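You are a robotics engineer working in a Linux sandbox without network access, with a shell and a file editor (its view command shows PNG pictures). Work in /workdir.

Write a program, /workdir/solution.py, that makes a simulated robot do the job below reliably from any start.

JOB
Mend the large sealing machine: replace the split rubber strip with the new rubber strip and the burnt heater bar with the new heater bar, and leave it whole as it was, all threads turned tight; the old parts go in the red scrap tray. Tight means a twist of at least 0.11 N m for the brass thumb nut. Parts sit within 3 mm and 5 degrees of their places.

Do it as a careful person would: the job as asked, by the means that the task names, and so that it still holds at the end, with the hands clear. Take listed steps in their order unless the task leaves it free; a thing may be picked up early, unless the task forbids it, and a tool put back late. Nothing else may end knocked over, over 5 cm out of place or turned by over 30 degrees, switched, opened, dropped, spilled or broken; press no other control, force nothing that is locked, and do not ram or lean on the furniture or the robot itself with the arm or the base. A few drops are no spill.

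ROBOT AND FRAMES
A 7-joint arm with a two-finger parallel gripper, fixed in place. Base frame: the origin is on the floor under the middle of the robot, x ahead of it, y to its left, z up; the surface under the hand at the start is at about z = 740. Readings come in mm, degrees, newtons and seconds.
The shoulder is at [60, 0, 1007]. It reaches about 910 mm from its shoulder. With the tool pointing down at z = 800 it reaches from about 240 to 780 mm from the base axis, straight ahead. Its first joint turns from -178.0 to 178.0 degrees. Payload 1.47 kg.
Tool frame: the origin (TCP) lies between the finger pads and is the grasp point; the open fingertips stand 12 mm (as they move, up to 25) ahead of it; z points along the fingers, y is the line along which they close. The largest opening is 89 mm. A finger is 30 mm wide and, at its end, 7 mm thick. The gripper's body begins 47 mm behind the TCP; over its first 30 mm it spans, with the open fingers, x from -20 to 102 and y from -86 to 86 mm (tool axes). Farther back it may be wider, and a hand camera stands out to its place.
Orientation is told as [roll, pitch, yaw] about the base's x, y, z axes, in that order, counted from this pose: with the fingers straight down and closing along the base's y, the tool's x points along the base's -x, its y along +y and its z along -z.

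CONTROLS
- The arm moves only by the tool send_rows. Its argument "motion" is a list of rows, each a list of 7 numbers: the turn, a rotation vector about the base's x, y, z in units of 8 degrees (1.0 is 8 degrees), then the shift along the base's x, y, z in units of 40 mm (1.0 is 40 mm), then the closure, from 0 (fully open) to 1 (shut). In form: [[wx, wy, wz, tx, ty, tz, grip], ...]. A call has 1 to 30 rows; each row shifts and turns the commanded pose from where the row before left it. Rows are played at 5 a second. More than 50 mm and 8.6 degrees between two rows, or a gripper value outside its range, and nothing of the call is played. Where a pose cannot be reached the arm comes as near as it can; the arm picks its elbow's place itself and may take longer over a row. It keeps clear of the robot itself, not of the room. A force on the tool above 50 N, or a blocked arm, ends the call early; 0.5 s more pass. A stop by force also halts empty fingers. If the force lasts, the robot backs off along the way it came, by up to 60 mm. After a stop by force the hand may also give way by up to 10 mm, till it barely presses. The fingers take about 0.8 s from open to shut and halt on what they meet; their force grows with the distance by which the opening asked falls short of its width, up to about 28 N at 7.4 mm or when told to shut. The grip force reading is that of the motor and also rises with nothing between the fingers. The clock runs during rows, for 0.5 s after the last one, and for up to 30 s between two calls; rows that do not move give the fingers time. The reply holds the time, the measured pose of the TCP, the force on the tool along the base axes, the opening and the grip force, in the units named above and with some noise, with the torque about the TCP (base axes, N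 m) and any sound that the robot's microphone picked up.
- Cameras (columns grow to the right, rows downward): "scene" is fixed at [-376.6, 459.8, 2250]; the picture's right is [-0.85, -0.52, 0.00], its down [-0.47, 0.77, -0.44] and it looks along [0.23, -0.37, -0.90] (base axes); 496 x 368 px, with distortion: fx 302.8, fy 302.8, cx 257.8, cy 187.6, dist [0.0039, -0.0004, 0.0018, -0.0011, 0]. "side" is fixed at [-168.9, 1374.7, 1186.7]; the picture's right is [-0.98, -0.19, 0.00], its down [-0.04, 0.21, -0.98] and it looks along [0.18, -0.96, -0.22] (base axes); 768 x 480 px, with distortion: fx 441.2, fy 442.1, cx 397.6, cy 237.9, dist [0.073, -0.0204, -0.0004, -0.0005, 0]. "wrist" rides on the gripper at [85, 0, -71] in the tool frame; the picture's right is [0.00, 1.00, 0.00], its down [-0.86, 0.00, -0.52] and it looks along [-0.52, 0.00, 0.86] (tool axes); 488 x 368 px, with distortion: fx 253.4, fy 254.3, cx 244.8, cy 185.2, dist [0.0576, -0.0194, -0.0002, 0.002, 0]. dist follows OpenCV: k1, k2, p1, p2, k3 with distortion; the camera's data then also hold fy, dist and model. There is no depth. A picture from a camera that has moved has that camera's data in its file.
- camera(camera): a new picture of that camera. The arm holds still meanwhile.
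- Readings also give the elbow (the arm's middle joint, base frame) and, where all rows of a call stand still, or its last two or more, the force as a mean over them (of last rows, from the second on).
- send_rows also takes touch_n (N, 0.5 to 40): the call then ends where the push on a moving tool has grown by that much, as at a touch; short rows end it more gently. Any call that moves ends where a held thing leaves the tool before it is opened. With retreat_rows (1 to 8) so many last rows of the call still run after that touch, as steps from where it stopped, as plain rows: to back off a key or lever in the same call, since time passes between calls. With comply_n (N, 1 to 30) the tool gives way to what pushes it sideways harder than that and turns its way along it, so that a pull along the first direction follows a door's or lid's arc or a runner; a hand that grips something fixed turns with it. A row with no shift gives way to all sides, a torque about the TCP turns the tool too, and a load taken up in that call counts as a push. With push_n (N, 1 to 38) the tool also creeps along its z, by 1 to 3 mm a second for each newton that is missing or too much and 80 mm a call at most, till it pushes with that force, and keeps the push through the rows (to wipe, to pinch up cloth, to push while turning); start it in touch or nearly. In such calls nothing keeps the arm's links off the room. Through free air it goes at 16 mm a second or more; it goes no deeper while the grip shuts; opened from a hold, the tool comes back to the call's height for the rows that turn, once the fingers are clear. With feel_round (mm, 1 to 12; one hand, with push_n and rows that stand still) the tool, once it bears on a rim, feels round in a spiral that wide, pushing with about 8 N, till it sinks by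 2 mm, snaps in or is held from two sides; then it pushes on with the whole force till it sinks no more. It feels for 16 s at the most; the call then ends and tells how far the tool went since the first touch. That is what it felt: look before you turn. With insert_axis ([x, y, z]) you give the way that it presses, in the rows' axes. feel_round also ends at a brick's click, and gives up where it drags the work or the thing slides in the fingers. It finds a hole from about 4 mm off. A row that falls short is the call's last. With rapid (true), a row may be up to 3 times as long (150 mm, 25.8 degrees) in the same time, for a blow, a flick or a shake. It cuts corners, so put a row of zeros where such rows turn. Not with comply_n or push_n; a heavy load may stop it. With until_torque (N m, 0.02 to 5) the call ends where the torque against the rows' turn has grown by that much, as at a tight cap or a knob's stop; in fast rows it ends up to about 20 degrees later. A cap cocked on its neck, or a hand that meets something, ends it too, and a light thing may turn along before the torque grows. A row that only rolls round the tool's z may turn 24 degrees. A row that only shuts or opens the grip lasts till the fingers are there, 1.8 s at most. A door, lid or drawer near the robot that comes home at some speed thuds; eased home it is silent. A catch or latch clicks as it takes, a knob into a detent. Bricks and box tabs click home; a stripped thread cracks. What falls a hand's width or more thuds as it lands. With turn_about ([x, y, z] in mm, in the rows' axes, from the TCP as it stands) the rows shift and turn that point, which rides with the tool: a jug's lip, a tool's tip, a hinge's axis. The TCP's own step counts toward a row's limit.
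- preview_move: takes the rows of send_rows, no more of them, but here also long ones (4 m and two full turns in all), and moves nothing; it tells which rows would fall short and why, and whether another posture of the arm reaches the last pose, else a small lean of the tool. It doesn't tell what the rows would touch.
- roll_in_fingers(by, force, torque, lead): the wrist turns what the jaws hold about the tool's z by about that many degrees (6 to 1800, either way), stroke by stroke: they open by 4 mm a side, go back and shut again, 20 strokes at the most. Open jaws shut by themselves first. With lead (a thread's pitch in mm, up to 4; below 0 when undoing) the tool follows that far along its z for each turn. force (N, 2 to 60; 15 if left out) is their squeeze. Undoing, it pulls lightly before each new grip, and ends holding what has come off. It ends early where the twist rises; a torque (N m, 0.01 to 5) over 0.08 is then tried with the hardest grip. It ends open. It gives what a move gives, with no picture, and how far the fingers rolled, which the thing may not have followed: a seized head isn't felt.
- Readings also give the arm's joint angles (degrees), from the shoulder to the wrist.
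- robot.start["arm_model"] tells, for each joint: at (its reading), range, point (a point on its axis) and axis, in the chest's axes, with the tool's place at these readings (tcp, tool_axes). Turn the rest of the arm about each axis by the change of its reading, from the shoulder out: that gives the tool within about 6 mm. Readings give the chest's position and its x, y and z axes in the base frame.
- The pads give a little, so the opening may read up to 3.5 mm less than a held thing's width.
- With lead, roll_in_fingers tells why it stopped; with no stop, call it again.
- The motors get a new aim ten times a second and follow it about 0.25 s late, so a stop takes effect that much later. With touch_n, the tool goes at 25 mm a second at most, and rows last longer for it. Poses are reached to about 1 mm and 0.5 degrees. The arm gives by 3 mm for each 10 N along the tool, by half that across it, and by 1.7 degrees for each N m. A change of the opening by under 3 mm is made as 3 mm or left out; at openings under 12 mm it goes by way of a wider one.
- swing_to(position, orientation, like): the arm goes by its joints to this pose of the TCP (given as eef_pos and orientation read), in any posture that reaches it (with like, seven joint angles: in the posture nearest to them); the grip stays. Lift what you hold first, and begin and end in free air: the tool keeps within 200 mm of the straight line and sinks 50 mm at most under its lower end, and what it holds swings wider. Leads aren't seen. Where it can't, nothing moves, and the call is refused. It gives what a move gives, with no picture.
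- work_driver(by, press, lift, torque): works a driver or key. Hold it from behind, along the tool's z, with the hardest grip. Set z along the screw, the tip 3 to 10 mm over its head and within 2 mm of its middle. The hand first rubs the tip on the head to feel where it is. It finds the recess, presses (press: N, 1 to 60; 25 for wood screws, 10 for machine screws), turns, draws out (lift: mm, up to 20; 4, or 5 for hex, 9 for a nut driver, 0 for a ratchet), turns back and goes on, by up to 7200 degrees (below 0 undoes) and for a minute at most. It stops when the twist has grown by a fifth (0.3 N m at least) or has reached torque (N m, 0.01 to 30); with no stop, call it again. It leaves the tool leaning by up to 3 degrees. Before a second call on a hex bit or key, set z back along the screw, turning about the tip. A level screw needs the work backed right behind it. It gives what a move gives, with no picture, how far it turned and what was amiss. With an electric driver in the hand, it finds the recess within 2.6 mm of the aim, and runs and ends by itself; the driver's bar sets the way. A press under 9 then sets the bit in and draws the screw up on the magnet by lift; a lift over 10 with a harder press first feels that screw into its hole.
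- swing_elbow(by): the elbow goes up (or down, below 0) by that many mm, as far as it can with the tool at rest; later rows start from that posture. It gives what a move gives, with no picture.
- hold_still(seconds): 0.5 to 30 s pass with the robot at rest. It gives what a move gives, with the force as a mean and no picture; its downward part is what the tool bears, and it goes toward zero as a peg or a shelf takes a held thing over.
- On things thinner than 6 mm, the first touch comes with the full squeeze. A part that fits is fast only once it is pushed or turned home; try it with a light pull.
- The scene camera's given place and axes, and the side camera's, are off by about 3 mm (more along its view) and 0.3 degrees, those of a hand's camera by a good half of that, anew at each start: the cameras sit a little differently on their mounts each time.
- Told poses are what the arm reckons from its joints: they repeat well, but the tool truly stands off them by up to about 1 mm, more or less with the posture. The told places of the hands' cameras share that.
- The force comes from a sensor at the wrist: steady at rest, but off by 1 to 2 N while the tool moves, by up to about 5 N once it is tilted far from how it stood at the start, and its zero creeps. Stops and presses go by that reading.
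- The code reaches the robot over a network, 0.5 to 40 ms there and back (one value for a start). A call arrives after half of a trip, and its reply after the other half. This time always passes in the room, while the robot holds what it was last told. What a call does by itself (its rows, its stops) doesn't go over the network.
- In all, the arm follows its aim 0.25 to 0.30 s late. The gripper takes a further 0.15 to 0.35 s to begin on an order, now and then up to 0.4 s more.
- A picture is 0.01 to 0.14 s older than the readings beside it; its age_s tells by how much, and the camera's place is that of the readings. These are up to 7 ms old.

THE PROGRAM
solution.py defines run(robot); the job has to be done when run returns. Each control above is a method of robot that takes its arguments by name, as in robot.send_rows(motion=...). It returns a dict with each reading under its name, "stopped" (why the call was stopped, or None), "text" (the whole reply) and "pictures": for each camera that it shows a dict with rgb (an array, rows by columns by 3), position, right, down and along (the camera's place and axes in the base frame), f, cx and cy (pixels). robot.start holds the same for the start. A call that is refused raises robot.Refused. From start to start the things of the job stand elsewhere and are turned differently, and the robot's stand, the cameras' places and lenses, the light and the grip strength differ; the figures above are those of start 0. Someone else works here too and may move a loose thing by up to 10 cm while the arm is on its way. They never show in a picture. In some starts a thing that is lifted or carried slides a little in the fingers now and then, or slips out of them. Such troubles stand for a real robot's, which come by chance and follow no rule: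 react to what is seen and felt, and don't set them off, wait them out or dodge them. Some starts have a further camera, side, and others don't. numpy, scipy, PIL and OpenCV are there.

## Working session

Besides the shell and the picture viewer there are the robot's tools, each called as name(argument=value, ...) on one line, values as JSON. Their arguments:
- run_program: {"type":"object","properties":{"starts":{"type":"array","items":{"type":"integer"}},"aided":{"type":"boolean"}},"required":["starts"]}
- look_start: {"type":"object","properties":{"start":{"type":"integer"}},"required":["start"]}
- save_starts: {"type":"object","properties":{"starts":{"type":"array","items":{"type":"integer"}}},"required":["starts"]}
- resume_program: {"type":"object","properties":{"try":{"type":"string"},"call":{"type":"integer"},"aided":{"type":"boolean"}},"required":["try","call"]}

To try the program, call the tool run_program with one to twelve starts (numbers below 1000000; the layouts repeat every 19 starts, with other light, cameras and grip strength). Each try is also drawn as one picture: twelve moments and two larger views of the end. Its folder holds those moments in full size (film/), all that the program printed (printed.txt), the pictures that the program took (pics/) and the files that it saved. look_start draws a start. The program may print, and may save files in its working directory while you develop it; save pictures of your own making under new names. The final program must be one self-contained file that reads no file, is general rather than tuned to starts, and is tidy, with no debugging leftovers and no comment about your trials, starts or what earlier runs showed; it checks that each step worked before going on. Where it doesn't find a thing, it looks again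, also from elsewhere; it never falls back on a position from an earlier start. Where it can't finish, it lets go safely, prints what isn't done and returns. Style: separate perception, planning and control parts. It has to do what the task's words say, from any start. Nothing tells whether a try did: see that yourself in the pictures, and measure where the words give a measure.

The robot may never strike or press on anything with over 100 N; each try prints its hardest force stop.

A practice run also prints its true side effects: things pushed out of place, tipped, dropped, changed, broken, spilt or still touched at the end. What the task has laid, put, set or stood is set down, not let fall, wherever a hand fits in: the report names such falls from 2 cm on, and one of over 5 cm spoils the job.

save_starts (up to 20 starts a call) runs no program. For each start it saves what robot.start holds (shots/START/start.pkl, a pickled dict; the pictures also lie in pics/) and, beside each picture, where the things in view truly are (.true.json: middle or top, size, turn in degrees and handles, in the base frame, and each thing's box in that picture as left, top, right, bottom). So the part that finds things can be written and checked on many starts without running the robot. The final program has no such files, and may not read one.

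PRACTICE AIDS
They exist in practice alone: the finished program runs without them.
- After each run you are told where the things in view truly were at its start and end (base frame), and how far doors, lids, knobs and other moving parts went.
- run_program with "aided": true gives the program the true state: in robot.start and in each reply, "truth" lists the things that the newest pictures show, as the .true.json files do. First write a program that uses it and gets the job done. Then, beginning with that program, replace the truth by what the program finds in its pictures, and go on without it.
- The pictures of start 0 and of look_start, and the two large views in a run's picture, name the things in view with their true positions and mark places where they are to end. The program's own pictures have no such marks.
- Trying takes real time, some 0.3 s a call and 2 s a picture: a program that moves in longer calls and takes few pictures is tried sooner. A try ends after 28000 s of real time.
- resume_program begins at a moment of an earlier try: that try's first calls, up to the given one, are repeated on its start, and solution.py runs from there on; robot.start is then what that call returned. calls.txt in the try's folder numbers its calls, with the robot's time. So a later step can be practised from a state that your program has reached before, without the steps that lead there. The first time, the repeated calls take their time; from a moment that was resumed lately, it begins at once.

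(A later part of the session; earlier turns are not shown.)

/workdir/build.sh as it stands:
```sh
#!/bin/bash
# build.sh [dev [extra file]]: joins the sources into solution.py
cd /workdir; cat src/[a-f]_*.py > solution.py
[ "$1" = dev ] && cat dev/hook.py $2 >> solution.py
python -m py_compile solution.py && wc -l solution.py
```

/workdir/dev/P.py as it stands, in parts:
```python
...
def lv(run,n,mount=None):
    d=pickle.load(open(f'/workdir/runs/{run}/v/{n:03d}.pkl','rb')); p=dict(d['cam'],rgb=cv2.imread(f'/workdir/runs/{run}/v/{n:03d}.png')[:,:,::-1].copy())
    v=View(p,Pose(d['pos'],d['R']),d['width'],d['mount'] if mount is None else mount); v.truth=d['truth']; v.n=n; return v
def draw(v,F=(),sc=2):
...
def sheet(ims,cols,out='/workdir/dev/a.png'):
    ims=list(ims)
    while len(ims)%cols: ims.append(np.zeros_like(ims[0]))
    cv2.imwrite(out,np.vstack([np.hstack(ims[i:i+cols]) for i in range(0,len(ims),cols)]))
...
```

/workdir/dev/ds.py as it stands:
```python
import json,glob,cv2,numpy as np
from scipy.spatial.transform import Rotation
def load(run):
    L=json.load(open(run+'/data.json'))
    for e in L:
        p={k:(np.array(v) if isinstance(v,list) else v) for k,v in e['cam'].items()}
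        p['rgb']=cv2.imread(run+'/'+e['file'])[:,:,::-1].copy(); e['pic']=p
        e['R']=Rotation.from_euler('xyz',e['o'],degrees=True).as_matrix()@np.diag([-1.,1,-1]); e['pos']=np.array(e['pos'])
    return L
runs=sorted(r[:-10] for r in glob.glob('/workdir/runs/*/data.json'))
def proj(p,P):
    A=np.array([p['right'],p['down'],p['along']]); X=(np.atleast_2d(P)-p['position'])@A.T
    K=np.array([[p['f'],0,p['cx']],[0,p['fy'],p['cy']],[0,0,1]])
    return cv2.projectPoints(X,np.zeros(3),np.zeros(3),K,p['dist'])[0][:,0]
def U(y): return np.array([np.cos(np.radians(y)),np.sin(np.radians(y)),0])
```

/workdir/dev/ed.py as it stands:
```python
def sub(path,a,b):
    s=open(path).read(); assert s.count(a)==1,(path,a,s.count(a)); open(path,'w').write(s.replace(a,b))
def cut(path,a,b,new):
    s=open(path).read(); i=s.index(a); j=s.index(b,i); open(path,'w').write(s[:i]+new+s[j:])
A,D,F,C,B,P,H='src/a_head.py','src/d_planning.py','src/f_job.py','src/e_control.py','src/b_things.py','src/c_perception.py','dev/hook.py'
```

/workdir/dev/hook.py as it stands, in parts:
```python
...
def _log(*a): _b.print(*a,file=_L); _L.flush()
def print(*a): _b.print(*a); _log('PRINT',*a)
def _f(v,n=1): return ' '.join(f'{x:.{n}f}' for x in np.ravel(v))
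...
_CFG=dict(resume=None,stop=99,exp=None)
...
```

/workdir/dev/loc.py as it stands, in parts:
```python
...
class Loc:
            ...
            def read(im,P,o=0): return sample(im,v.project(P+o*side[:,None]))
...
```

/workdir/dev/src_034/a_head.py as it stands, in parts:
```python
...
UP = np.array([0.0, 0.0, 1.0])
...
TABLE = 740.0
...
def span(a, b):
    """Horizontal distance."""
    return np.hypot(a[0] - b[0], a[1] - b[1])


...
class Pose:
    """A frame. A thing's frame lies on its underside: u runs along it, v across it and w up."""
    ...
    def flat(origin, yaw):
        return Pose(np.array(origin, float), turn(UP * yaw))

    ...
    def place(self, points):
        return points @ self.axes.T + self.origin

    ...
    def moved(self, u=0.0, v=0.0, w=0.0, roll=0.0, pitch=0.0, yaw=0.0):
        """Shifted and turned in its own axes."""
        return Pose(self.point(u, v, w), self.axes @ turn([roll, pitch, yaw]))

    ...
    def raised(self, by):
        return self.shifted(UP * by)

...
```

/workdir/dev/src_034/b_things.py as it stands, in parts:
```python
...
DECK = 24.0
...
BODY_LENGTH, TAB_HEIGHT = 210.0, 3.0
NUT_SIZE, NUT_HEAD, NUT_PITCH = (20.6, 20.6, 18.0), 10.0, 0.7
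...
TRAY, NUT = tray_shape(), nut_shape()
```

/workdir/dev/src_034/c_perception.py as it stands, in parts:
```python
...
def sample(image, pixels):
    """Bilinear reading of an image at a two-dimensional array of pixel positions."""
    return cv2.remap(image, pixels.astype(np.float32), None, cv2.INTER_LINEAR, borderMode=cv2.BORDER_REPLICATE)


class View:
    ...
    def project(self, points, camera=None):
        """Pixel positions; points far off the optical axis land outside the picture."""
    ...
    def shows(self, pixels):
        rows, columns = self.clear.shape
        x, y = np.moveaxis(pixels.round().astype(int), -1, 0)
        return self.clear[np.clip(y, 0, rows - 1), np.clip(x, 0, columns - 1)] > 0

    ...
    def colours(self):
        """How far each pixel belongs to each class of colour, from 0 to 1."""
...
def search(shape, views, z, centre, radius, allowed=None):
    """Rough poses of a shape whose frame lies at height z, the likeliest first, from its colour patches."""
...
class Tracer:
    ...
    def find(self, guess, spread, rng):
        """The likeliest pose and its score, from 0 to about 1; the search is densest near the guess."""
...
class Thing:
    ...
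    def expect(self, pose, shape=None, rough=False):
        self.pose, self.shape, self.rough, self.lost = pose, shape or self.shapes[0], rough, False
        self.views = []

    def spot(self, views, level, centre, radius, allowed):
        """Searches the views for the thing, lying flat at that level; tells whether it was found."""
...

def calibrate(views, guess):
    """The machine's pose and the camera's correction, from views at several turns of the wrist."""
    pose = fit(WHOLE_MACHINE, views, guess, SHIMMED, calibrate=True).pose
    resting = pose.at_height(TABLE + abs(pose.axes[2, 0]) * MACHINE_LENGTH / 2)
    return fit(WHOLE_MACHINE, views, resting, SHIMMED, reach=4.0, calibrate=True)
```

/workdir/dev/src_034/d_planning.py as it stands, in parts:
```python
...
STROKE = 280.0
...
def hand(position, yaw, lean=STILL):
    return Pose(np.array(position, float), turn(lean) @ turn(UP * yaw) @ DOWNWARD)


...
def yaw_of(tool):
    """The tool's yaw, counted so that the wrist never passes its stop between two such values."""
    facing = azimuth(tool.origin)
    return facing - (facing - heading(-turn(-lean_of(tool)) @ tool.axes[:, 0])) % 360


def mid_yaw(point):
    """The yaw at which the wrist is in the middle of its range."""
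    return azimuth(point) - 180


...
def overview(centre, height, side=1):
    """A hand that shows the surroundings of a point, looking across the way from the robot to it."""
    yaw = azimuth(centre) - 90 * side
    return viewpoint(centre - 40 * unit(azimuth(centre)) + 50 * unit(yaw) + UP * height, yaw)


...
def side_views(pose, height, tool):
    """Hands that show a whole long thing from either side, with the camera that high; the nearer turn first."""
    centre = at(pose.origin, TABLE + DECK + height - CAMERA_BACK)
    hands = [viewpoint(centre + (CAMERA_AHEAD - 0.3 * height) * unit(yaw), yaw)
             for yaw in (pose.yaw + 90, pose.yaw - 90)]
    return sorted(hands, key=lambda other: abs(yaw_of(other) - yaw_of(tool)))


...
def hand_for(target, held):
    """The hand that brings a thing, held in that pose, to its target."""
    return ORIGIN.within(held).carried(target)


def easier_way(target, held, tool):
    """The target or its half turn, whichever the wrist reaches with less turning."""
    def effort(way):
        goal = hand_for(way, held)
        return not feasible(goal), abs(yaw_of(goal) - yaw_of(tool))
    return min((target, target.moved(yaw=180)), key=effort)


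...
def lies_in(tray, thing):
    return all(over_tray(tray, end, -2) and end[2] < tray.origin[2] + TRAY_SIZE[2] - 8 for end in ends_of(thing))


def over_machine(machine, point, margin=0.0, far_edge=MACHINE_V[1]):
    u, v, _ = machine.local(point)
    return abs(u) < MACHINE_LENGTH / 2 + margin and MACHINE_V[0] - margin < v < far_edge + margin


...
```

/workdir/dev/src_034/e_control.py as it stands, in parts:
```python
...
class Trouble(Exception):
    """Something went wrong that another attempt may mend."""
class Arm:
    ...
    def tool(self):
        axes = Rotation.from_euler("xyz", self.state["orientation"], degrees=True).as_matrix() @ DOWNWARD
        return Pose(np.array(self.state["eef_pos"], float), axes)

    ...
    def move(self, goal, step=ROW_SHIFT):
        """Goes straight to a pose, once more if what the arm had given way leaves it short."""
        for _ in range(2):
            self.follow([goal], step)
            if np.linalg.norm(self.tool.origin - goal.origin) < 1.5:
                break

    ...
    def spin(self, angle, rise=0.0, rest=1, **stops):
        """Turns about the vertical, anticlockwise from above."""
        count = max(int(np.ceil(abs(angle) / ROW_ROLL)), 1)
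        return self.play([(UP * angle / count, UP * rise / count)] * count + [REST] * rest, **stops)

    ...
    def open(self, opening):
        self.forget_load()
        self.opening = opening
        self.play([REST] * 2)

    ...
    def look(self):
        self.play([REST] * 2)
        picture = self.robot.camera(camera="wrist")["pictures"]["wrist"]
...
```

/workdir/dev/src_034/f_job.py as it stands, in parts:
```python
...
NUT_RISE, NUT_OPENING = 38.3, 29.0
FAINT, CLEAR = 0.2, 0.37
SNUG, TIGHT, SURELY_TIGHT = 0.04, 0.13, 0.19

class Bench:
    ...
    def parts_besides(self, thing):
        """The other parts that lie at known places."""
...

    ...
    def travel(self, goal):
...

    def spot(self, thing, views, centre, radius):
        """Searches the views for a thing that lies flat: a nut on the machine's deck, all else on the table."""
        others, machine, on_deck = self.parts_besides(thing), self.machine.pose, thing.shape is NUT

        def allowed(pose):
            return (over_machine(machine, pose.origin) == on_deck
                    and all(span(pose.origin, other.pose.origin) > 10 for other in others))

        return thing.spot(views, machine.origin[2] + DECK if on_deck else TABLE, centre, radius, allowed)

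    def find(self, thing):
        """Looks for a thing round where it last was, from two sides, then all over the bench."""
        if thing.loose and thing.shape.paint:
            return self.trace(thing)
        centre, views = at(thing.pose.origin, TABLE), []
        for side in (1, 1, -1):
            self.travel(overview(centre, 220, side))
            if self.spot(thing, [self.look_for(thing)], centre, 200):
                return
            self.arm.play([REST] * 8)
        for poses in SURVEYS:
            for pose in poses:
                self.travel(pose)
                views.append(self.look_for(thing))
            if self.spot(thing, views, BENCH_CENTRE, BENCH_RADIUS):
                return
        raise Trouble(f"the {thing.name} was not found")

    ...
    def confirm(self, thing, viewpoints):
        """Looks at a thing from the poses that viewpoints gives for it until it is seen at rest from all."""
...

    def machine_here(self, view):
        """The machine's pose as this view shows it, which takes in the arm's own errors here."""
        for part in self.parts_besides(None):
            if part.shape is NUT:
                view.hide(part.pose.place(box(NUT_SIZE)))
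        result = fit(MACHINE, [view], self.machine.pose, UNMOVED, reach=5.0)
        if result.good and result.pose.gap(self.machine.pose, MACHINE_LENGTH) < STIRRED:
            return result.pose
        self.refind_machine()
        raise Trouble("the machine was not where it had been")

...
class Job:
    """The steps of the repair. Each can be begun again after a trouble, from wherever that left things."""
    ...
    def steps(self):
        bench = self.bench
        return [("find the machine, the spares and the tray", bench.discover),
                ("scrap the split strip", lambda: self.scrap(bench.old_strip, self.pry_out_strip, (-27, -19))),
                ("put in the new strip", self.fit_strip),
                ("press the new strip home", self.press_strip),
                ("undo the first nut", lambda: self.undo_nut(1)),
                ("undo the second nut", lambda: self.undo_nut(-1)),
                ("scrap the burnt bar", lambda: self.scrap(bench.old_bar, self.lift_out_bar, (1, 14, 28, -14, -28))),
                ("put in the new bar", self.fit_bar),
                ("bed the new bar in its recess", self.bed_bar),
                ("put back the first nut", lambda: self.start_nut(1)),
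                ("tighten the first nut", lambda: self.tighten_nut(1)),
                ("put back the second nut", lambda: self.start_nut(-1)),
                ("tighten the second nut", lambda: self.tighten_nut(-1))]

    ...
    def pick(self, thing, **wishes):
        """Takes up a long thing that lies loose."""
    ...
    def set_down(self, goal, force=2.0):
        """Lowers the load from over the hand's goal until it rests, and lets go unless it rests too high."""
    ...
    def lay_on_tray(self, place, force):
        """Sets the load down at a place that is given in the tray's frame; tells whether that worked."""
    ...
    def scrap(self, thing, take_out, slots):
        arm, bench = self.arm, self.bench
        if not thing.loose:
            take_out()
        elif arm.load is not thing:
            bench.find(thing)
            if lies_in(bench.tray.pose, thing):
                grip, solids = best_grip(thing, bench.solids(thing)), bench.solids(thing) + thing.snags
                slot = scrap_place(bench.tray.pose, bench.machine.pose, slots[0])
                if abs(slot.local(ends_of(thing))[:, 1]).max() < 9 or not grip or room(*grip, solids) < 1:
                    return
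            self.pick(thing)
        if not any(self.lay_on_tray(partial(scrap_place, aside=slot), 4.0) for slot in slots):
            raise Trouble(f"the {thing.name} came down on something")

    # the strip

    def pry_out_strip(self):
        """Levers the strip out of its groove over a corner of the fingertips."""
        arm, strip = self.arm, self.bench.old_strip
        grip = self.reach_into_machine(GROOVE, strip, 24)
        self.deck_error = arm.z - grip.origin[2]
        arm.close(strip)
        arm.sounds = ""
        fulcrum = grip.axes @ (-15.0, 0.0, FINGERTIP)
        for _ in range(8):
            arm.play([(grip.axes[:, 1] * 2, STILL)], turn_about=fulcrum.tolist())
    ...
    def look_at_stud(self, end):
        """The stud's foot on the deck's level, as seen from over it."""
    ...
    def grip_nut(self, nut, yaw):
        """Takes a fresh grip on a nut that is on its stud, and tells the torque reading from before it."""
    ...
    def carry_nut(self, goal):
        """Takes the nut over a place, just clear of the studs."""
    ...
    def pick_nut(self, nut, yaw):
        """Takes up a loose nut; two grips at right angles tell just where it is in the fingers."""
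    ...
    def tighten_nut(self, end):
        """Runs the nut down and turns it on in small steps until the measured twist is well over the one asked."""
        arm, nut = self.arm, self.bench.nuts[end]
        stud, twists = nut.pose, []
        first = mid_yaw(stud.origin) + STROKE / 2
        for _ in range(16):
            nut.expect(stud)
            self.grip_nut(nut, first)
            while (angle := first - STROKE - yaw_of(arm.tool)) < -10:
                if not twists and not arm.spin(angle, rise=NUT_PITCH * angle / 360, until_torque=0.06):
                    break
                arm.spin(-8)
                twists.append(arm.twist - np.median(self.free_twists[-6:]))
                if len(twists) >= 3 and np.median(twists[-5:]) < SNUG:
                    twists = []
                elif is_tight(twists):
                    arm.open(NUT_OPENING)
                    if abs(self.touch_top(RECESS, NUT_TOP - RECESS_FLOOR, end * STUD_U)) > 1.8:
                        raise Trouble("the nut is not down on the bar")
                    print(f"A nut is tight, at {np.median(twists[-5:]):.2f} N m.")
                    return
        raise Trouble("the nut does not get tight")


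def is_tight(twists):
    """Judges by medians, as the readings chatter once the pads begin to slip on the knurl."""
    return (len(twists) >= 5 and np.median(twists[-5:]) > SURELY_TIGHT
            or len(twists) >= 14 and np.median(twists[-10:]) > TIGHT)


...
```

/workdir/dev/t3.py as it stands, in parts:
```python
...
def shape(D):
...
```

View /workdir/dev/a.png

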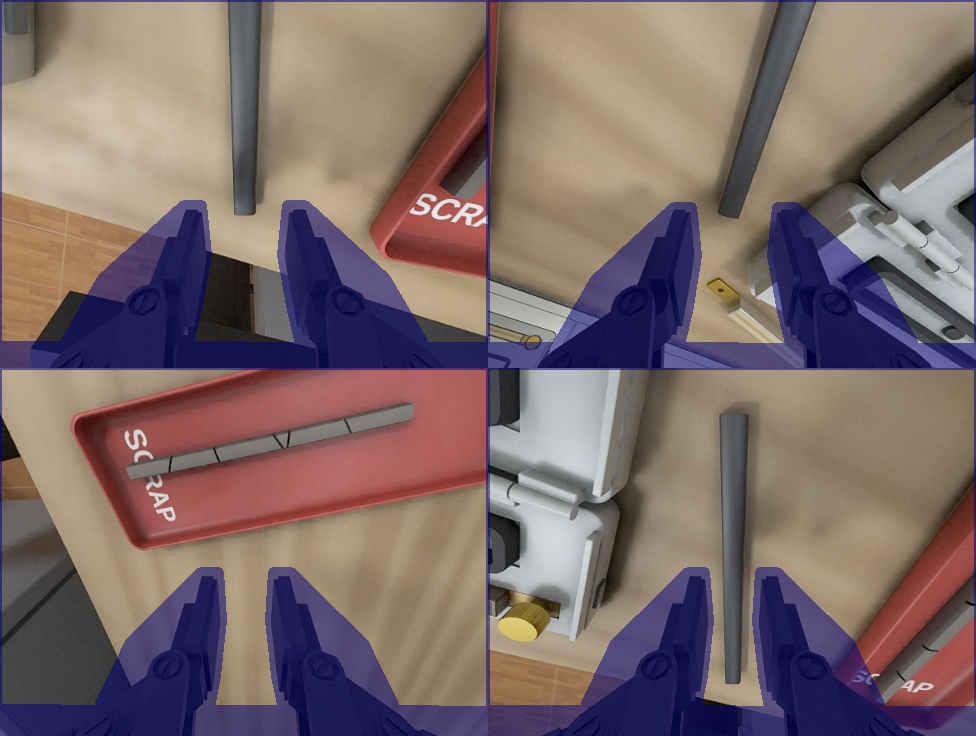

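```bash
cd /workdir && cat > dev/exp.py <<'E'
def _exp(job):
    arm,b=job.arm,job.bench
    for end in (-1,1):
        nut=b.nuts[end]; arm.open(NUT_OPENING); stud=job.look_at_stud(end); nut.expect(stud)
        first=mid_yaw(stud.origin)-40
        job.grip_nut(nut,first); z=job.free_twists[-1]
        out=[]
        for i in range(22):
            arm.spin(1.5,rest=1)
            t=min(_T['brass thumb nut'],key=lambda t:span(t['centre'],stud.origin))
            out.append(f"{arm.twist-z:.2f}@{t['yaw']:g}")
        _b.print(end,' '.join(out))
        arm.open(NUT_OPENING); arm.move(arm.tool.raised(30))
_CFG.update(resume=('036_start127',12),exp=_exp)
E
./build.sh dev dev/exp.py; tail -1 runs/036_start127/calls.txt
```

```text
1872 solution.py
500 868.2 s send_rows
```

resume_program(try="036_start127", call=500, aided=true)

```text
start 127: the program ran to its end; ended at 950 s after 70 calls; force stops 0; side effects: none; picture: runs/037_start127/film.png
truly, at the start (base frame, mm): large vacuum sealer middle [396.0, 252.0, 758.0], turned -88.0 degrees; new heater bar middle [604.0, 238.0, 746.0], turned -90.0 degrees; brass thumb nut middle [364.0, 373.0, 773.0], turned -88.0 degrees; brass thumb nut middle [373.0, 129.0, 773.0], turned -88.0 degrees; foam ring middle [410.0, 253.0, 768.0], turned -88.0 degrees; foam ring middle [486.0, 256.0, 768.0], turned -88.0 degrees; new rubber strip middle [654.0, 297.0, 747.0], turned -91.0 degrees; split rubber strip middle [528.0, 257.0, 767.0], turned -88.0 degrees; burnt heater bar middle [368.0, 251.0, 767.0], turned -88.0 degrees; scrap top [484.0, -22.0, 744.0], turned -98.0 degrees; red scrap tray middle [484.0, -22.0, 751.0], turned -98.0 degrees; large sealer lid middle [500.0, 256.0, 752.0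], turned to 180.0 degrees (shut 0.0, open 180.0); leaflet middle [811.0, 184.0, 873.0], turned -98.0 degrees
truly, at the end (base frame, mm): large vacuum sealer middle [395.0, 252.0, 758.0], turned -88.0 degrees; new heater bar middle [368.0, 251.0, 767.0], turned -88.0 degrees; brass thumb nut middle [362.0, 373.0, 773.0], turned -84.0 degrees; brass thumb nut middle [372.0, 129.0, 773.0], turned -110.0 degrees; foam ring middle [409.0, 253.0, 768.0], turned -88.0 degrees; foam ring middle [485.0, 256.0, 768.0], turned -88.0 degrees; new rubber strip middle [527.0, 257.0, 767.0], turned -88.0 degrees; split rubber strip middle [488.0, 6.0, 751.0], turned 171.0 degrees; burnt heater bar middle [484.0, -24.0, 750.0], turned 172.0 degrees; scrap top [484.0, -22.0, 744.0], turned -98.0 degrees; large sealer lid middle [499.0, 256.0, 752.0], turned to 180.0 degrees (shut 0.0, open 180.0); red scrap tray middle [484.0, -22.0, 751.0], turned -98.0 degrees; leaflet middle [811.0, 184.0, 873.0], turned -98.0 degrees; white card box lid flap middle [463.0, 519.0, 741.0], turned to 0.0 degrees (shut 90.0, open 0.0)
truly, parts that move: large sealer lid turns from 0 (shut) to 180 (open) degrees: 180 at the start, 180 to 180 on the way, 180 at the end; white card box right lid wing turns from 90 (shut) to 0 (open) degrees: 0 at the start, 0 to 0 on the way, 0 at the end; white card box lid flap turns from 90 (shut) to 0 (open) degrees: 0 at the start, 0 to 0 on the way, 0 at the end; white card box right back ear turns from 90 (shut) to 0 (open) degrees: 0 at the start, 0 to 0 on the way, 0 at the end; white card box lid turns from 90 (shut) to 0 (open) degrees: 0 at the start, 0 to 0 on the way, 0 at the end; white card box left lid wing turns from 90 (shut) to 0 (open) degrees: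 0 at the start, 0 to 0 on the way, 0 at the end
-1 -0.22@-111 -0.14@-111 -0.27@-111 -0.20@-110 -0.22@-109 -0.20@-107 -0.23@-106 -0.09@-105 -0.08@-103 -0.22@-102 -0.06@-100 -0.15@-99 -0.18@-97 0.00@-96 -0.02@-94 -0.06@-93 -0.10@-91 0.09@-90 -0.08@-88 -0.13@-87 0.02@-85 -0.11@-84
1 -0.13@-131 -0.07@-130 -0.13@-130 -0.11@-130 -0.21@-130 -0.17@-129 -0.15@-129 -0.13@-129 -0.15@-128 -0.13@-127 -0.12@-126 -0.19@-125 -0.09@-123 -0.16@-122 -0.11@-121 -0.03@-119 -0.08@-118 -0.17@-116 -0.06@-115 0.04@-113 -0.09@-112 0.04@-110
```

```bash
cd /workdir && cat > dev/exp_t.py <<'E'
def _exp(job):
    arm,b=job.arm,job.bench; end=1
    nut=b.nuts[end]; stud=nut.pose; arm.look(); twists=[]; out=[]
    def ty(): return min(_T['brass thumb nut'],key=lambda t:span(t['centre'],stud.origin))['yaw']
    first=mid_yaw(stud.origin)+STROKE/2; arm.sounds=''; done=None
    while len(twists)<40:
        nut.expect(stud); job.grip_nut(nut,first); out.append('|')
        while (angle:=first-STROKE-yaw_of(arm.tool))<-10 and len(twists)<40:
            if not twists and not arm.spin(angle,rise=NUT_PITCH*angle/360,until_torque=0.06): break
            arm.spin(-8); twists.append(arm.twist-np.median(job.free_twists[-6:])); out.append(f"{twists[-1]*100:.0f}@{ty():g}")
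            if len(twists)>=3 and np.median(twists[-5:])<SNUG: twists=[]; out=[]
            elif is_tight(twists) and not done: done=1; out.append('<OLD>')
    _b.print(' '.join(out),arm.sounds); out=[]
    job.grip_nut(nut,mid_yaw(stud.origin)-40); z=np.median(job.free_twists[-6:])
    for i in range(36):
        arm.spin(1.2); out.append((ty(),z-arm.twist))
    o=np.array(out); o[:,0]=np.unwrap(o[:,0],period=360)
    _b.print(' '.join(f"{a:.0f}:{t*100:.0f}" for a,t in o.reshape(-1,3,2).mean(1)))
    arm.open(NUT_OPENING); arm.move(arm.tool.raised(30))
E
for s in 115 129 132 117; do grep "STEP 10" runs/036_start$s/log.txt; done; (cat dev/exp_t.py; echo "_CFG.update(resume=('036_start115',10),exp=_exp)") > dev/exp.py; ./build.sh dev dev/exp.py
```

```text
STEP 10 at call 334
STEP 10 at call 395
STEP 10 at call 383
STEP 10 at call 381
1878 solution.py
```

```bash
cd /workdir && cat > dev/auto.py <<'E'
import glob as _g,re as _re
_run2=run
def run(robot):
    p='p '+_f(robot.start['eef_pos']); t=f"t{robot.start['clock']:.0f} "
    for f in sorted(_g.glob('/workdir/runs/*/log.txt')):
        L=open(f).read().split('\n')
        for i,l in enumerate(L):
            if t in l and p in l:
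                k=next((int(x.split()[1]) for x in L[i:i+6] if x.startswith('STEP')),None)
                if k is not None and not _CFG['resume']: _CFG['resume']=(f.split('/')[-2],k)
    _b.print(_CFG['resume']); _run2(robot)
E
(cat dev/exp_t.py dev/auto.py; echo "_CFG.update(exp=_exp)") > dev/exp.py; ./build.sh dev dev/exp.py
```

```text
1889 solution.py
```

resume_program(try="036_start115", call=334, aided=true)

```text
start 115: the program crashed; ended at 609 s after 2 calls; force stops 0; side effects: none; picture: runs/038_start115/film.png
truly, at the start (base frame, mm): large vacuum sealer middle [512.0, 260.0, 758.0], turned -99.0 degrees; new heater bar middle [708.0, 288.0, 746.0], turned -94.0 degrees; brass thumb nut middle [504.0, 385.0, 773.0], turned -99.0 degrees; brass thumb nut middle [464.0, 144.0, 773.0], turned -99.0 degrees; foam ring middle [526.0, 258.0, 768.0], turned -99.0 degrees; foam ring middle [601.0, 245.0, 768.0], turned -99.0 degrees; new rubber strip middle [758.0, 258.0, 747.0], turned -90.0 degrees; split rubber strip middle [642.0, 238.0, 767.0], turned -99.0 degrees; burnt heater bar middle [484.0, 264.0, 767.0], turned -99.0 degrees; scrap top [606.0, -38.0, 744.0], turned -95.0 degrees
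truly, at the end (base frame, mm): large vacuum sealer middle [512.0, 260.0, 758.0], turned -100.0 degrees; new heater bar middle [484.0, 264.0, 767.0], turned -99.0 degrees; brass thumb nut middle [547.0, 380.0, 773.0], turned 166.0 degrees; brass thumb nut middle [464.0, 144.0, 777.0], turned 138.0 degrees; foam ring middle [526.0, 258.0, 768.0], turned -100.0 degrees; foam ring middle [601.0, 245.0, 768.0], turned -100.0 degrees; new rubber strip middle [642.0, 238.0, 767.0], turned -100.0 degrees; split rubber strip middle [612.0, -12.0, 751.0], turned 174.0 degrees; burnt heater bar middle [607.0, -40.0, 750.0], turned 175.0 degrees; scrap top [607.0, -38.0, 744.0], turned -95.0 degrees; large sealer lid middle [614.0, 243.0, 752.0], turned to 180.0 degrees (shut 0.0, open 180.0); red scrap tray middle [607.0, -38.0, 751.0], turned -95.0 degrees; white card box lid flap middle [563.0, 519.0, 741.0], turned to 0.0 degrees (shut 90.0, open 0.0); leaflet middle [917.0, 188.0, 873.0], turned -79.0 degrees
truly, parts that move: white card box lid flap turns from 90 (shut) to 0 (open) degrees: 0 at the start, 0 to 0 on the way, 0 at the end; white card box right lid wing turns from 90 (shut) to 0 (open) degrees: 0 at the start, 0 to 0 on the way, 0 at the end; large sealer lid turns from 0 (shut) to 180 (open) degrees: 180 at the start, 180 to 180 on the way, 180 at the end; white card box lid turns from 90 (shut) to 0 (open) degrees: 0 at the start, 0 to 0 on the way, 0 at the end; white card box left lid wing turns from 90 (shut) to 0 (open) degrees: 0 at the start, 0 to 0 on the way, 0 at the end; white card box right back ear turns from 90 (shut) to 0 (open) degrees: 0 at the start, 0 to 0 on the way, 0 at the end
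None
Traceback (most recent call last):
  File "solution.py", line 1888, in run
    _b.print(_CFG['resume']); _run2(robot)
                              ~~~~~^^^^^^^
  File "solution.py", line 1828, in run
    try: _run(_R(robot))
         ~~~~^^^^^^^^^^^
  File "solution.py", line 1757, in run
    job.persist(steps[0][1])
    ~~~~~~~~~~~^^^^^^^^^^^^^
  File "solution.py", line 1326, in persist
    return step()
  File "solution.py", line 1850, in <lambda>
    if _CFG['exp']: return [('experiment',lambda:_CFG['exp'](self))]
                                                 ~~~~~~~~~~~^^^^^^
  File "solution.py", line 1863, in _exp
    first=mid_yaw(stud.origin)+STROKE/2; arm.sounds=''; done=None
                  ^^^^^^^^^^^
AttributeError: 'NoneType' object has no attribute 'origin'
```

resume_program(try="036_start129", call=395, aided=true)

```text
start 129: the program crashed; ended at 724 s after 2 calls; force stops 0; side effects: none; picture: runs/039_start129/film.png
truly, at the start (base frame, mm): large vacuum sealer middle [479.0, 328.0, 758.0], turned -94.0 degrees; new heater bar middle [653.0, 265.0, 746.0], turned -90.0 degrees; brass thumb nut middle [460.0, 452.0, 773.0], turned -94.0 degrees; brass thumb nut middle [442.0, 208.0, 773.0], turned -94.0 degrees; foam ring middle [493.0, 327.0, 768.0], turned -94.0 degrees; foam ring middle [569.0, 321.0, 768.0], turned -94.0 degrees; new rubber strip middle [748.0, 264.0, 745.0], turned 95.0 degrees; split rubber strip middle [611.0, 318.0, 767.0], turned -94.0 degrees; burnt heater bar middle [451.0, 330.0, 767.0], turned -94.0 degrees; scrap top [603.0, -13.0, 744.0], turned -111.0 degrees; white card box right lid wing middle [422.0, 598.0, 741.0], turned to 0.0 degrees (shut 90.0, open 0.0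)
truly, at the end (base frame, mm): large vacuum sealer middle [479.0, 328.0, 758.0], turned -94.0 degrees; new heater bar middle [451.0, 330.0, 767.0], turned -94.0 degrees; brass thumb nut middle [503.0, 450.0, 773.0], turned 154.0 degrees; brass thumb nut middle [443.0, 208.0, 777.0], turned 117.0 degrees; foam ring middle [493.0, 327.0, 768.0], turned -94.0 degrees; foam ring middle [569.0, 321.0, 768.0], turned -94.0 degrees; new rubber strip middle [611.0, 319.0, 767.0], turned 86.0 degrees; split rubber strip middle [614.0, 12.0, 751.0], turned -21.0 degrees; burnt heater bar middle [604.0, -15.0, 750.0], turned 159.0 degrees; scrap top [604.0, -13.0, 744.0], turned -111.0 degrees; large sealer lid middle [582.0, 321.0, 752.0], turned to 180.0 degrees (shut 0.0, open 180.0); red scrap tray middle [604.0, -13.0, 751.0], turned -111.0 degrees; white card box lid flap middle [513.0, 519.0, 741.0], turned to 0.0 degrees (shut 90.0, open 0.0); white card box right lid wing middle [422.0, 598.0, 741.0], turned to 0.0 degrees (shut 90.0, open 0.0); white card box lid middle [513.0, 600.0, 741.0], turned to 0.0 degrees (shut 90.0, open 0.0); white card box left lid wing middle [604.0, 598.0, 741.0], turned to 0.0 degrees (shut 90.0, open 0.0)
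truly, parts that move: white card box right lid wing turns from 90 (shut) to 0 (open) degrees: 0 at the start, 0 to 0 on the way, 0 at the end; large sealer lid turns from 0 (shut) to 180 (open) degrees: 180 at the start, 180 to 180 on the way, 180 at the end; white card box lid flap turns from 90 (shut) to 0 (open) degrees: 0 at the start, 0 to 0 on the way, 0 at the end; white card box lid turns from 90 (shut) to 0 (open) degrees: 0 at the start, 0 to 0 on the way, 0 at the end; white card box left lid wing turns from 90 (shut) to 0 (open) degrees: 0 at the start, 0 to 0 on the way, 0 at the end; white card box right back ear turns from 90 (shut) to 0 (open) degrees: 0 at the start, 0 to 0 on the way, 0 at the end; white card box left back ear turns from 90 (shut) to 0 (open) degrees: 0 at the start, 0 to 0 on the way, 0 at the end
None
Traceback (most recent call last):
  File "solution.py", line 1888, in run
    _b.print(_CFG['resume']); _run2(robot)
                              ~~~~~^^^^^^^
  File "solution.py", line 1828, in run
    try: _run(_R(robot))
         ~~~~^^^^^^^^^^^
  File "solution.py", line 1757, in run
    job.persist(steps[0][1])
    ~~~~~~~~~~~^^^^^^^^^^^^^
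  File "solution.py", line 1326, in persist
    return step()
  File "solution.py", line 1850, in <lambda>
    if _CFG['exp']: return [('experiment',lambda:_CFG['exp'](self))]
                                                 ~~~~~~~~~~~^^^^^^
  File "solution.py", line 1863, in _exp
    first=mid_yaw(stud.origin)+STROKE/2; arm.sounds=''; done=None
                  ^^^^^^^^^^^
AttributeError: 'NoneType' object has no attribute 'origin'
```

```bash
cd /workdir && ls runs | tail -4 && head -3 runs/038_start115/log.txt | cut -c1-160; grep -B1 "STEP 10" runs/036_start115/log.txt | cut -c1-160
cat > dev/auto.py <<'E'
import glob as _g,re as _re
_run2=run
def run(robot):
    best=[]
    for f in sorted(_g.glob('/workdir/runs/%s*/log.txt'%_CFG['base'])):
        last=None
        for l in open(f):
            m=_re.search(r' t(\d+) p (\S+) (\S+) (\S+) ',l)
            if m: last=np.array(m.groups(),float)
            elif l.startswith('STEP') and last is not None:
                best.append((np.linalg.norm(last[1:]-robot.start['eef_pos'])+abs(last[0]-robot.start['clock'])/10,f.split('/')[-2],int(l.split()[1])))
    _CFG['resume']=min(best)[1:]; _b.print(min(best)); _run2(robot)
E
(cat dev/exp_t.py dev/auto.py; echo "_CFG.update(exp=_exp,base='036')") > dev/exp.py; ./build.sh dev dev/exp.py
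```

```text
036_start132
037_start127
038_start115
039_start129
. #1 2r d[0.0 0.0 0.0] t609 p 464.2 143.8 804.2 o 0.2 0.0 59.8 F -0.7 0.2 0.1 T -0.04 -0.07 -0.02 w 88.8 q7 139   
  view 1
Traceback (most recent call last):
STEP 10 at call 334
1890 solution.py
```

resume_program(try="036_start115", call=334, aided=true)

```text
start 115: the program ran to its end; ended at 777 s after 121 calls; force stops 0; side effects: none; picture: runs/040_start115/film.png
truly, at the start (base frame, mm): large vacuum sealer middle [512.0, 260.0, 758.0], turned -99.0 degrees; new heater bar middle [708.0, 288.0, 746.0], turned -94.0 degrees; brass thumb nut middle [504.0, 385.0, 773.0], turned -99.0 degrees; brass thumb nut middle [464.0, 144.0, 773.0], turned -99.0 degrees; foam ring middle [526.0, 258.0, 768.0], turned -99.0 degrees; foam ring middle [601.0, 245.0, 768.0], turned -99.0 degrees; new rubber strip middle [758.0, 258.0, 747.0], turned -90.0 degrees; split rubber strip middle [642.0, 238.0, 767.0], turned -99.0 degrees; burnt heater bar middle [484.0, 264.0, 767.0], turned -99.0 degrees; scrap top [606.0, -38.0, 744.0], turned -95.0 degrees
truly, at the end (base frame, mm): large vacuum sealer middle [512.0, 260.0, 758.0], turned -99.0 degrees; new heater bar middle [484.0, 264.0, 767.0], turned -99.0 degrees; brass thumb nut middle [547.0, 380.0, 773.0], turned 166.0 degrees; brass thumb nut middle [464.0, 144.0, 773.0], turned 43.0 degrees; foam ring middle [526.0, 257.0, 768.0], turned -99.0 degrees; foam ring middle [601.0, 245.0, 768.0], turned -99.0 degrees; new rubber strip middle [642.0, 238.0, 767.0], turned -99.0 degrees; split rubber strip middle [612.0, -12.0, 751.0], turned 174.0 degrees; burnt heater bar middle [607.0, -40.0, 750.0], turned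 175.0 degrees; scrap top [607.0, -38.0, 744.0], turned -95.0 degrees; large sealer lid middle [614.0, 243.0, 752.0], turned to 180.0 degrees (shut 0.0, open 180.0); red scrap tray middle [607.0, -38.0, 751.0], turned -95.0 degrees
truly, parts that move: large sealer lid turns from 0 (shut) to 180 (open) degrees: 180 at the start, 180 to 180 on the way, 180 at the end; white card box lid flap turns from 90 (shut) to 0 (open) degrees: 0 at the start, 0 to 0 on the way, 0 at the end
(np.float64(0.2849489742783132), '036_start115', 10)
| | | | | | | 16@59 11@52 26@46 29@42 18@38 15@37 22@37 <OLD> 20@37 14@37 20@36 | 22@36 13@36 24@35 26@35 11@35 18@35 19@34 12@34 27@34 21@34 13@33 31@33 20@33 22@33 25@32 23@32 22@32 16@31 19@31 9@31 26@30 20@30 22@30 20@30 18@29 19@29 19@29 15@29 16@28 22@28 
29:19 30:15 31:12 31:14 32:17 34:16 35:25 37:20 39:24 41:18 42:17 42:9
```

```bash
cd /workdir && cat > /tmp/e.py <<'E'
exec(open('dev/ed.py').read())
sub(F,'SNUG, TIGHT, SURELY_TIGHT = 0.04, 0.13, 0.19','SNUG, TIGHT, VERY_TIGHT = 0.04, 0.13, 0.27\nSTRIP_SLOTS, BAR_SLOTS = (-27, -19), (1, 14, 28, -14, -28)')
cut(F,'def is_tight(twists):','def run(robot):','''def final_twist(twists):
    """The twist that shows a nut to be tight, or None. The readings chatter once the pads slip on the knurl,
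    so it is a median; and a nut goes on tightening under slipping pads, so it is not taken early."""
    for count, window, least in ((5, 5, VERY_TIGHT), (16, 10, TIGHT)):
        if len(twists) >= count and np.median(twists[-window:]) > least:
            return np.median(twists[-window:])
    return None


''')
sub(F,'elif is_tight(twists):','elif twist := final_twist(twists):')
sub(F,'print(f"A nut is tight, at {np.median(twists[-5:]):.2f} N m.")','print(f"A nut is tight, at {twist:.2f} N m.")')
sub(F,'self.pry_out_strip, (-27, -19))),','self.pry_out_strip, STRIP_SLOTS)),')
sub(F,'self.lift_out_bar, (1, 14, 28, -14, -28))),','self.lift_out_bar, BAR_SLOTS)),')
sub(F,'''lambda: self.tighten_nut(-1))]''','''lambda: self.tighten_nut(-1)),
                ("see that the split strip is in the tray", lambda: self.check_scrap(bench.old_strip)),
                ("see that the burnt bar is in the tray", lambda: self.check_scrap(bench.old_bar))]''')
sub(F,'''            self.pick(thing)
        if not any(self.lay_on_tray(partial(scrap_place, aside=slot), 4.0) for slot in slots):
            raise Trouble(f"the {thing.name} came down on something")
''','''            self.pick(thing)
        self.lay_in_slot(slots)

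    def lay_in_slot(self, slots):
        if not any(self.lay_on_tray(partial(scrap_place, aside=slot), 4.0) for slot in slots):
            raise Trouble(f"the {self.arm.load.name} came down on something")

    def check_scrap(self, thing):
        """Puts an old part back if it no longer lies in the tray."""
        if self.arm.load is not thing:
            if self.bench.in_tray(thing):
                return
            self.pick(thing)
        self.lay_in_slot(BAR_SLOTS)
''')
sub(F,'''    def machine_here(self, view):''','''    def in_tray(self, thing):
        """Looks whether an old part lies in the tray, and finds it if it is not where it was left."""
        tray = self.tray
        self.confirm(tray, lambda: [overview(tray.pose.origin, 170)])
        if thing.lost or not lies_in(tray.pose, thing) or not hides_tray(thing, self.arm.look()):
            self.find(thing)
        return lies_in(tray.pose, thing)

    def machine_here(self, view):''')
cut(F,'    def spot(self, thing, views, centre, radius):','    def find(self, thing):','''    def spot(self, thing, views, centre, radius):
        """Searches the views for a thing that lies flat on the table; for a nut, first on the machine's deck."""
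        others, machine = self.parts_besides(thing), self.machine.pose

        def allowed(on_deck, pose):
            return (over_machine(machine, pose.origin) == on_deck
                    and all(span(pose.origin, other.pose.origin) > 10 for other in others))

        levels = [(True, machine.origin[2] + DECK)] * (thing.shape is NUT) + [(False, TABLE)]
        return any(thing.spot(views, level, centre, radius, partial(allowed, on_deck)) for on_deck, level in levels)

''')
sub(P,'''def calibrate(views, guess):''','''def hides_tray(thing, view):
    """Whether something covers the tray's red all along the line on which a long thing is thought to lie."""
    line = np.outer(np.linspace(-0.45, 0.45, 40), (BODY_LENGTH, 0, 0)) + UP * thing.shape.size[2] / 2
    pixels = view.project(thing.pose.place(line))[None]
    return np.mean(view.shows(pixels) & (sample(view.colours()["red"], pixels) < 0.5)) > 0.85


def calibrate(views, guess):''')
E
python /tmp/e.py && awk 'length>120' src/*.py | wc -l
cat > dev/exp.py <<'E'
_ht=hides_tray
def hides_tray(thing,view):
    line=np.outer(np.linspace(-0.45,0.45,40),(BODY_LENGTH,0,0))+UP*thing.shape.size[2]/2; o=[]
    for v in (0,-3,3,-12,12):
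        px=view.project(thing.pose.moved(v=v).place(line))[None]; r=sample(view.colours()['red'],px); o.append(f"{v}:{view.shows(px).mean():.2f}/{(r<.5).mean():.2f}")
    _b.print('HIDES',thing.name,*o); return _ht(thing,view)
E
cp dev/exp.py dev/exp_h.py; (cat dev/auto.py; echo "_CFG.update(base='036')") >> dev/exp.py; ./build.sh dev dev/exp.py; grep "STEP 12" runs/036_start130/log.txt
```

```text
0
1910 solution.py
STEP 12 at call 497
```

resume_program(try="036_start130", call=497, aided=true)

```text
start 130: the program ran to its end; ended at 1046 s after 100 calls; force stops 0; side effects: none; picture: runs/041_start130/film.png
truly, at the start (base frame, mm): large vacuum sealer middle [476.0, 363.0, 759.0], turned -90.0 degrees; new heater bar middle [691.0, 334.0, 746.0], turned -104.0 degrees; brass thumb nut middle [448.0, 485.0, 776.0], turned -90.0 degrees; brass thumb nut middle [447.0, 241.0, 774.0], turned -90.0 degrees; foam ring middle [490.0, 363.0, 769.0], turned -90.0 degrees; foam ring middle [566.0, 363.0, 769.0], turned -90.0 degrees; new rubber strip middle [495.0, 130.0, 745.0], turned 23.0 degrees; split rubber strip middle [608.0, 363.0, 768.0], turned -90.0 degrees; burnt heater bar middle [448.0, 364.0, 769.0], turned -90.0 degrees; scrap top [569.0, -24.0, 744.0], turned -81.0 degrees
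truly, at the end (base frame, mm): large vacuum sealer middle [477.0, 362.0, 759.0], turned -91.0 degrees; new heater bar middle [449.0, 363.0, 769.0], turned -91.0 degrees; brass thumb nut middle [450.0, 484.0, 776.0], turned 131.0 degrees; brass thumb nut middle [447.0, 241.0, 774.0], turned 17.0 degrees; foam ring middle [491.0, 362.0, 769.0], turned -91.0 degrees; foam ring middle [567.0, 361.0, 769.0], turned -91.0 degrees; new rubber strip middle [609.0, 361.0, 768.0], turned 89.0 degrees; split rubber strip middle [543.0, -18.0, 751.0], turned -172.0 degrees; burnt heater bar middle [572.0, -39.0, 750.0], turned -171.0 degrees; scrap top [570.0, -24.0, 744.0], turned -81.0 degrees; red scrap tray middle [570.0, -24.0, 751.0], turned -81.0 degrees
truly, parts that move: white card box right lid wing turns from 90 (shut) to 0 (open) degrees: -0 at the start, -0 to -0 on the way, -0 at the end; large sealer lid turns from 0 (shut) to 180 (open) degrees: 180 at the start, 180 to 180 on the way, 180 at the end; white card box lid flap turns from 90 (shut) to 0 (open) degrees: -0.2 at the start, -0.3 to -0.2 on the way, -0.2 at the end; white card box lid turns from 90 (shut) to 0 (open) degrees: 0 at the start, 0 to 0 on the way, -0 at the end; white card box left lid wing turns from 90 (shut) to 0 (open) degrees: 0 at the start, 0 to 0.1 on the way, 0.1 at the end; white card box right back ear turns from 90 (shut) to 0 (open) degrees: -0 at the start, -0 to -0 on the way, -0 at the end; white card box back wall turns from 90 (shut) to 0 (open) degrees: -0 at the start, -0 to -0 on the way, -0 at the end
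(np.float64(0.3416624790355663), '036_start130', 12)
A nut is tight, at 0.18 N m.
HIDES split strip 0:1.00/0.00 -3:0.97/0.00 3:1.00/0.00 -12:0.78/0.00 12:1.00/0.93
HIDES burnt heater bar 0:1.00/1.00 -3:1.00/1.00 3:1.00/1.00 -12:1.00/0.10 12:1.00/0.00
```

```bash
cd /workdir && awk '/STEP 13/{p=1} p' runs/041_start130/log.txt | grep -v "  fit " | cut -c1-170; python - <<'E'
exec(open('dev/P.py').read())
sheet([draw(lv('041_start130',n),sc=1) for n in (2,5,6,8)],2)
E
```

```text
STEP 13 at call 571
> check_scrap split strip
 . #572 20r d[79.7 -558.5 100.8] t1010 p 527.6 -72.8 910.3 o 0.2 -0.3 -92.7 F 0.5 0.2 -0.4 T -0.03 0.07 0.01 w 0.0 q7 -95   
 . #573 2r d[0.0 0.0 0.0] t1011 p 527.6 -72.7 910.4 o 0.3 -0.3 -92.7 F 0.5 0.1 -0.4 T -0.01 0.08 0.01 w 0.0 q7 -95   
   view 1
 > follow
 < follow 2.5 scrap tray 570.4 -23.2 740.0 y8.7 p-0.0 foot 0 TRUE 570 -24 751 y-81 t0 740 762
 . #575 2r d[0.0 0.0 0.0] t1012 p 527.6 -72.7 910.4 o 0.3 -0.3 -92.7 F 0.6 0.2 -0.5 T -0.03 0.09 0.01 w 0.0 q7 -95   
   view 2
 > find split strip
  > trace split strip
   . #577 8r d[36.8 78.8 82.6] t1014 p 563.9 6.4 992.6 o -0.1 0.0 -81.0 F 0.3 0.1 -0.1 T -0.01 0.04 0.01 w 0.0 q7 -96   
   . #578 2r d[0.0 0.0 0.0] t1015 p 563.9 6.3 992.6 o -0.1 0.0 -81.0 F 0.3 0.4 -0.2 T -0.07 0.04 0.01 w 0.0 q7 -96   
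     view 3
   . #580 30r d[2.1 -10.1 0.4] t1022 p 566.3 -3.9 993.4 o -0.2 0.3 98.9 F 0.6 0.1 0.0 T -0.02 0.09 0.01 w 0.0 q7 82   
   . #581 2r d[0.0 0.0 0.0] t1023 p 566.4 -3.9 993.4 o -0.2 0.3 98.9 F 0.5 0.2 0.1 T -0.03 0.07 0.01 w 0.0 q7 82   
   . #582 2r d[0.0 0.0 0.0] t1024 p 566.3 -3.9 993.4 o -0.2 0.3 98.9 F 0.6 0.1 0.0 T -0.01 0.09 0.01 w 0.0 q7 82   
     view 4
   > find 40
   < find 0.88 543.4 -18.3 752.0 y-171.8 p0.4
   . #584 9r d[-27.3 16.3 -120.4] t1027 p 538.8 12.6 872.0 o 0.2 -0.3 97.8 F 0.6 0.3 -0.2 T -0.06 0.08 0.01 w 0.0 q7 85   
   . #585 2r d[0.0 0.0 0.0] t1028 p 538.9 12.6 872.3 o 0.1 -0.3 97.8 F 0.5 0.4 -0.1 T -0.06 0.07 0.01 w 0.0 q7 85   
     view 5
   . #587 30r d[8.9 -61.6 0.7] t1035 p 547.9 -48.9 873.8 o 0.2 0.1 -81.8 F 0.4 -0.1 0.0 T 0.02 0.07 0.01 w 0.0 q7 -98   
   . #588 3r d[0.0 0.0 0.0] t1036 p 547.8 -48.9 873.7 o 0.2 0.2 -81.8 F 0.6 -0.1 0.0 T 0.02 0.11 0.01 w 0.0 q7 -98   
   . #589 2r d[0.0 0.0 0.0] t1037 p 547.8 -48.9 873.7 o 0.2 0.2 -81.8 F 0.4 0.0 0.0 T 0.01 0.07 0.02 w 0.0 q7 -98   
     view 6
   > find 15
   < find 1.04 544.0 -18.0 751.3 y-171.8 p-0.4
  < trace split strip 544.0 -18.0 744.8 y-171.8 p0.4 foot 0 TRUE 543 -18 751 y-172 t0 744 758
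STEP 14 at call 590
> check_scrap burnt heater bar
 . #591 7r d[-19.6 -22.5 36.3] t1041 p 528.9 -71.5 909.7 o -0.4 0.2 -92.4 F 0.5 0.0 0.0 T 0.01 0.08 0.02 w 0.0 q7 -94   
 . #592 2r d[0.0 0.0 0.0] t1042 p 528.9 -71.5 909.5 o -0.4 0.2 -92.4 F 0.3 0.1 0.0 T -0.01 0.06 0.02 w 0.0 q7 -94   
   view 7
 > follow
 < follow 0.1 scrap tray 570.2 -23.3 740.0 y8.7 p-0.0 foot 0 TRUE 570 -24 751 y-81 t0 740 762
 . #594 2r d[0.0 0.0 0.0] t1043 p 528.9 -71.5 909.6 o -0.4 0.2 -92.4 F 0.4 0.0 0.1 T 0.00 0.06 0.02 w 0.0 q7 -94   
   view 8
> withdraw
 . #596 2r d[0.0 0.0 0.0] t1044 p 528.9 -71.5 909.6 o -0.4 0.2 -92.4 F 0.5 0.0 0.0 T 0.01 0.08 0.02 w 8.0 q7 -94   
 . #597 8r d[-53.7 8.2 90.4] t1046 p 475.1 -63.6 1000.3 o -0.1 -0.3 -92.3 F 0.0 0.5 -0.2 T -0.08 0.00 0.01 w 8.0 q7 -101   
```

View /workdir/dev/a.png

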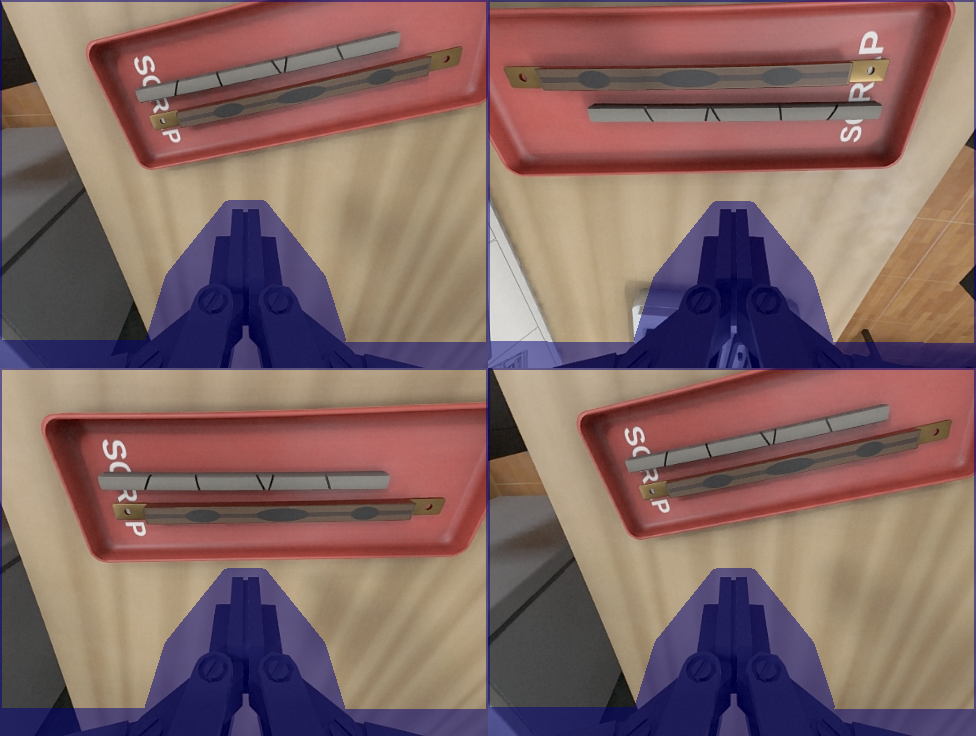

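```bash
cd /workdir && python - <<'E'
exec(open('dev/ed.py').read())
sub(F,"self.confirm(tray, lambda: [overview(tray.pose.origin, 170)])","self.confirm(tray, lambda: side_views(tray.pose, 220, self.arm.tool)[:1])")
E
cat dev/exp_h.py > dev/exp.py; cat >> dev/exp.py <<'E'
_sn=Job.start_nut; _once=[]
def _sn2(job,end):
    arm,b=job.arm,job.bench
    if not _once:
        _once.append(1)
        s=b.old_strip; old=s.pose; b.find(s); job.pick(s)
        goal=hand_for(easier_way(Pose.flat((560,22,TABLE),5),arm.held,arm.tool),arm.held); b.travel(goal.raised(20)); job.set_down(goal); s.expect(old)
        n=b.nuts[end]; old=n.pose; job.pick_nut(n,yaw_of(arm.tool))
        goal=hand(np.array([450,88,TABLE])+UP*arm.held.origin[2],yaw_of(arm.tool)); job.carry_nut(goal); arm.move(goal.raised(15)); job.set_down(goal); n.expect(old)
        _log('MOVED')
    return _sn(job,end)
Job.start_nut=_sn2
_CFG.update(resume=('036_start118',9))
E
./build.sh dev dev/exp.py; grep "STEP 9" runs/036_start118/log.txt
```

```text
1910 solution.py
STEP 9 at call 312
```

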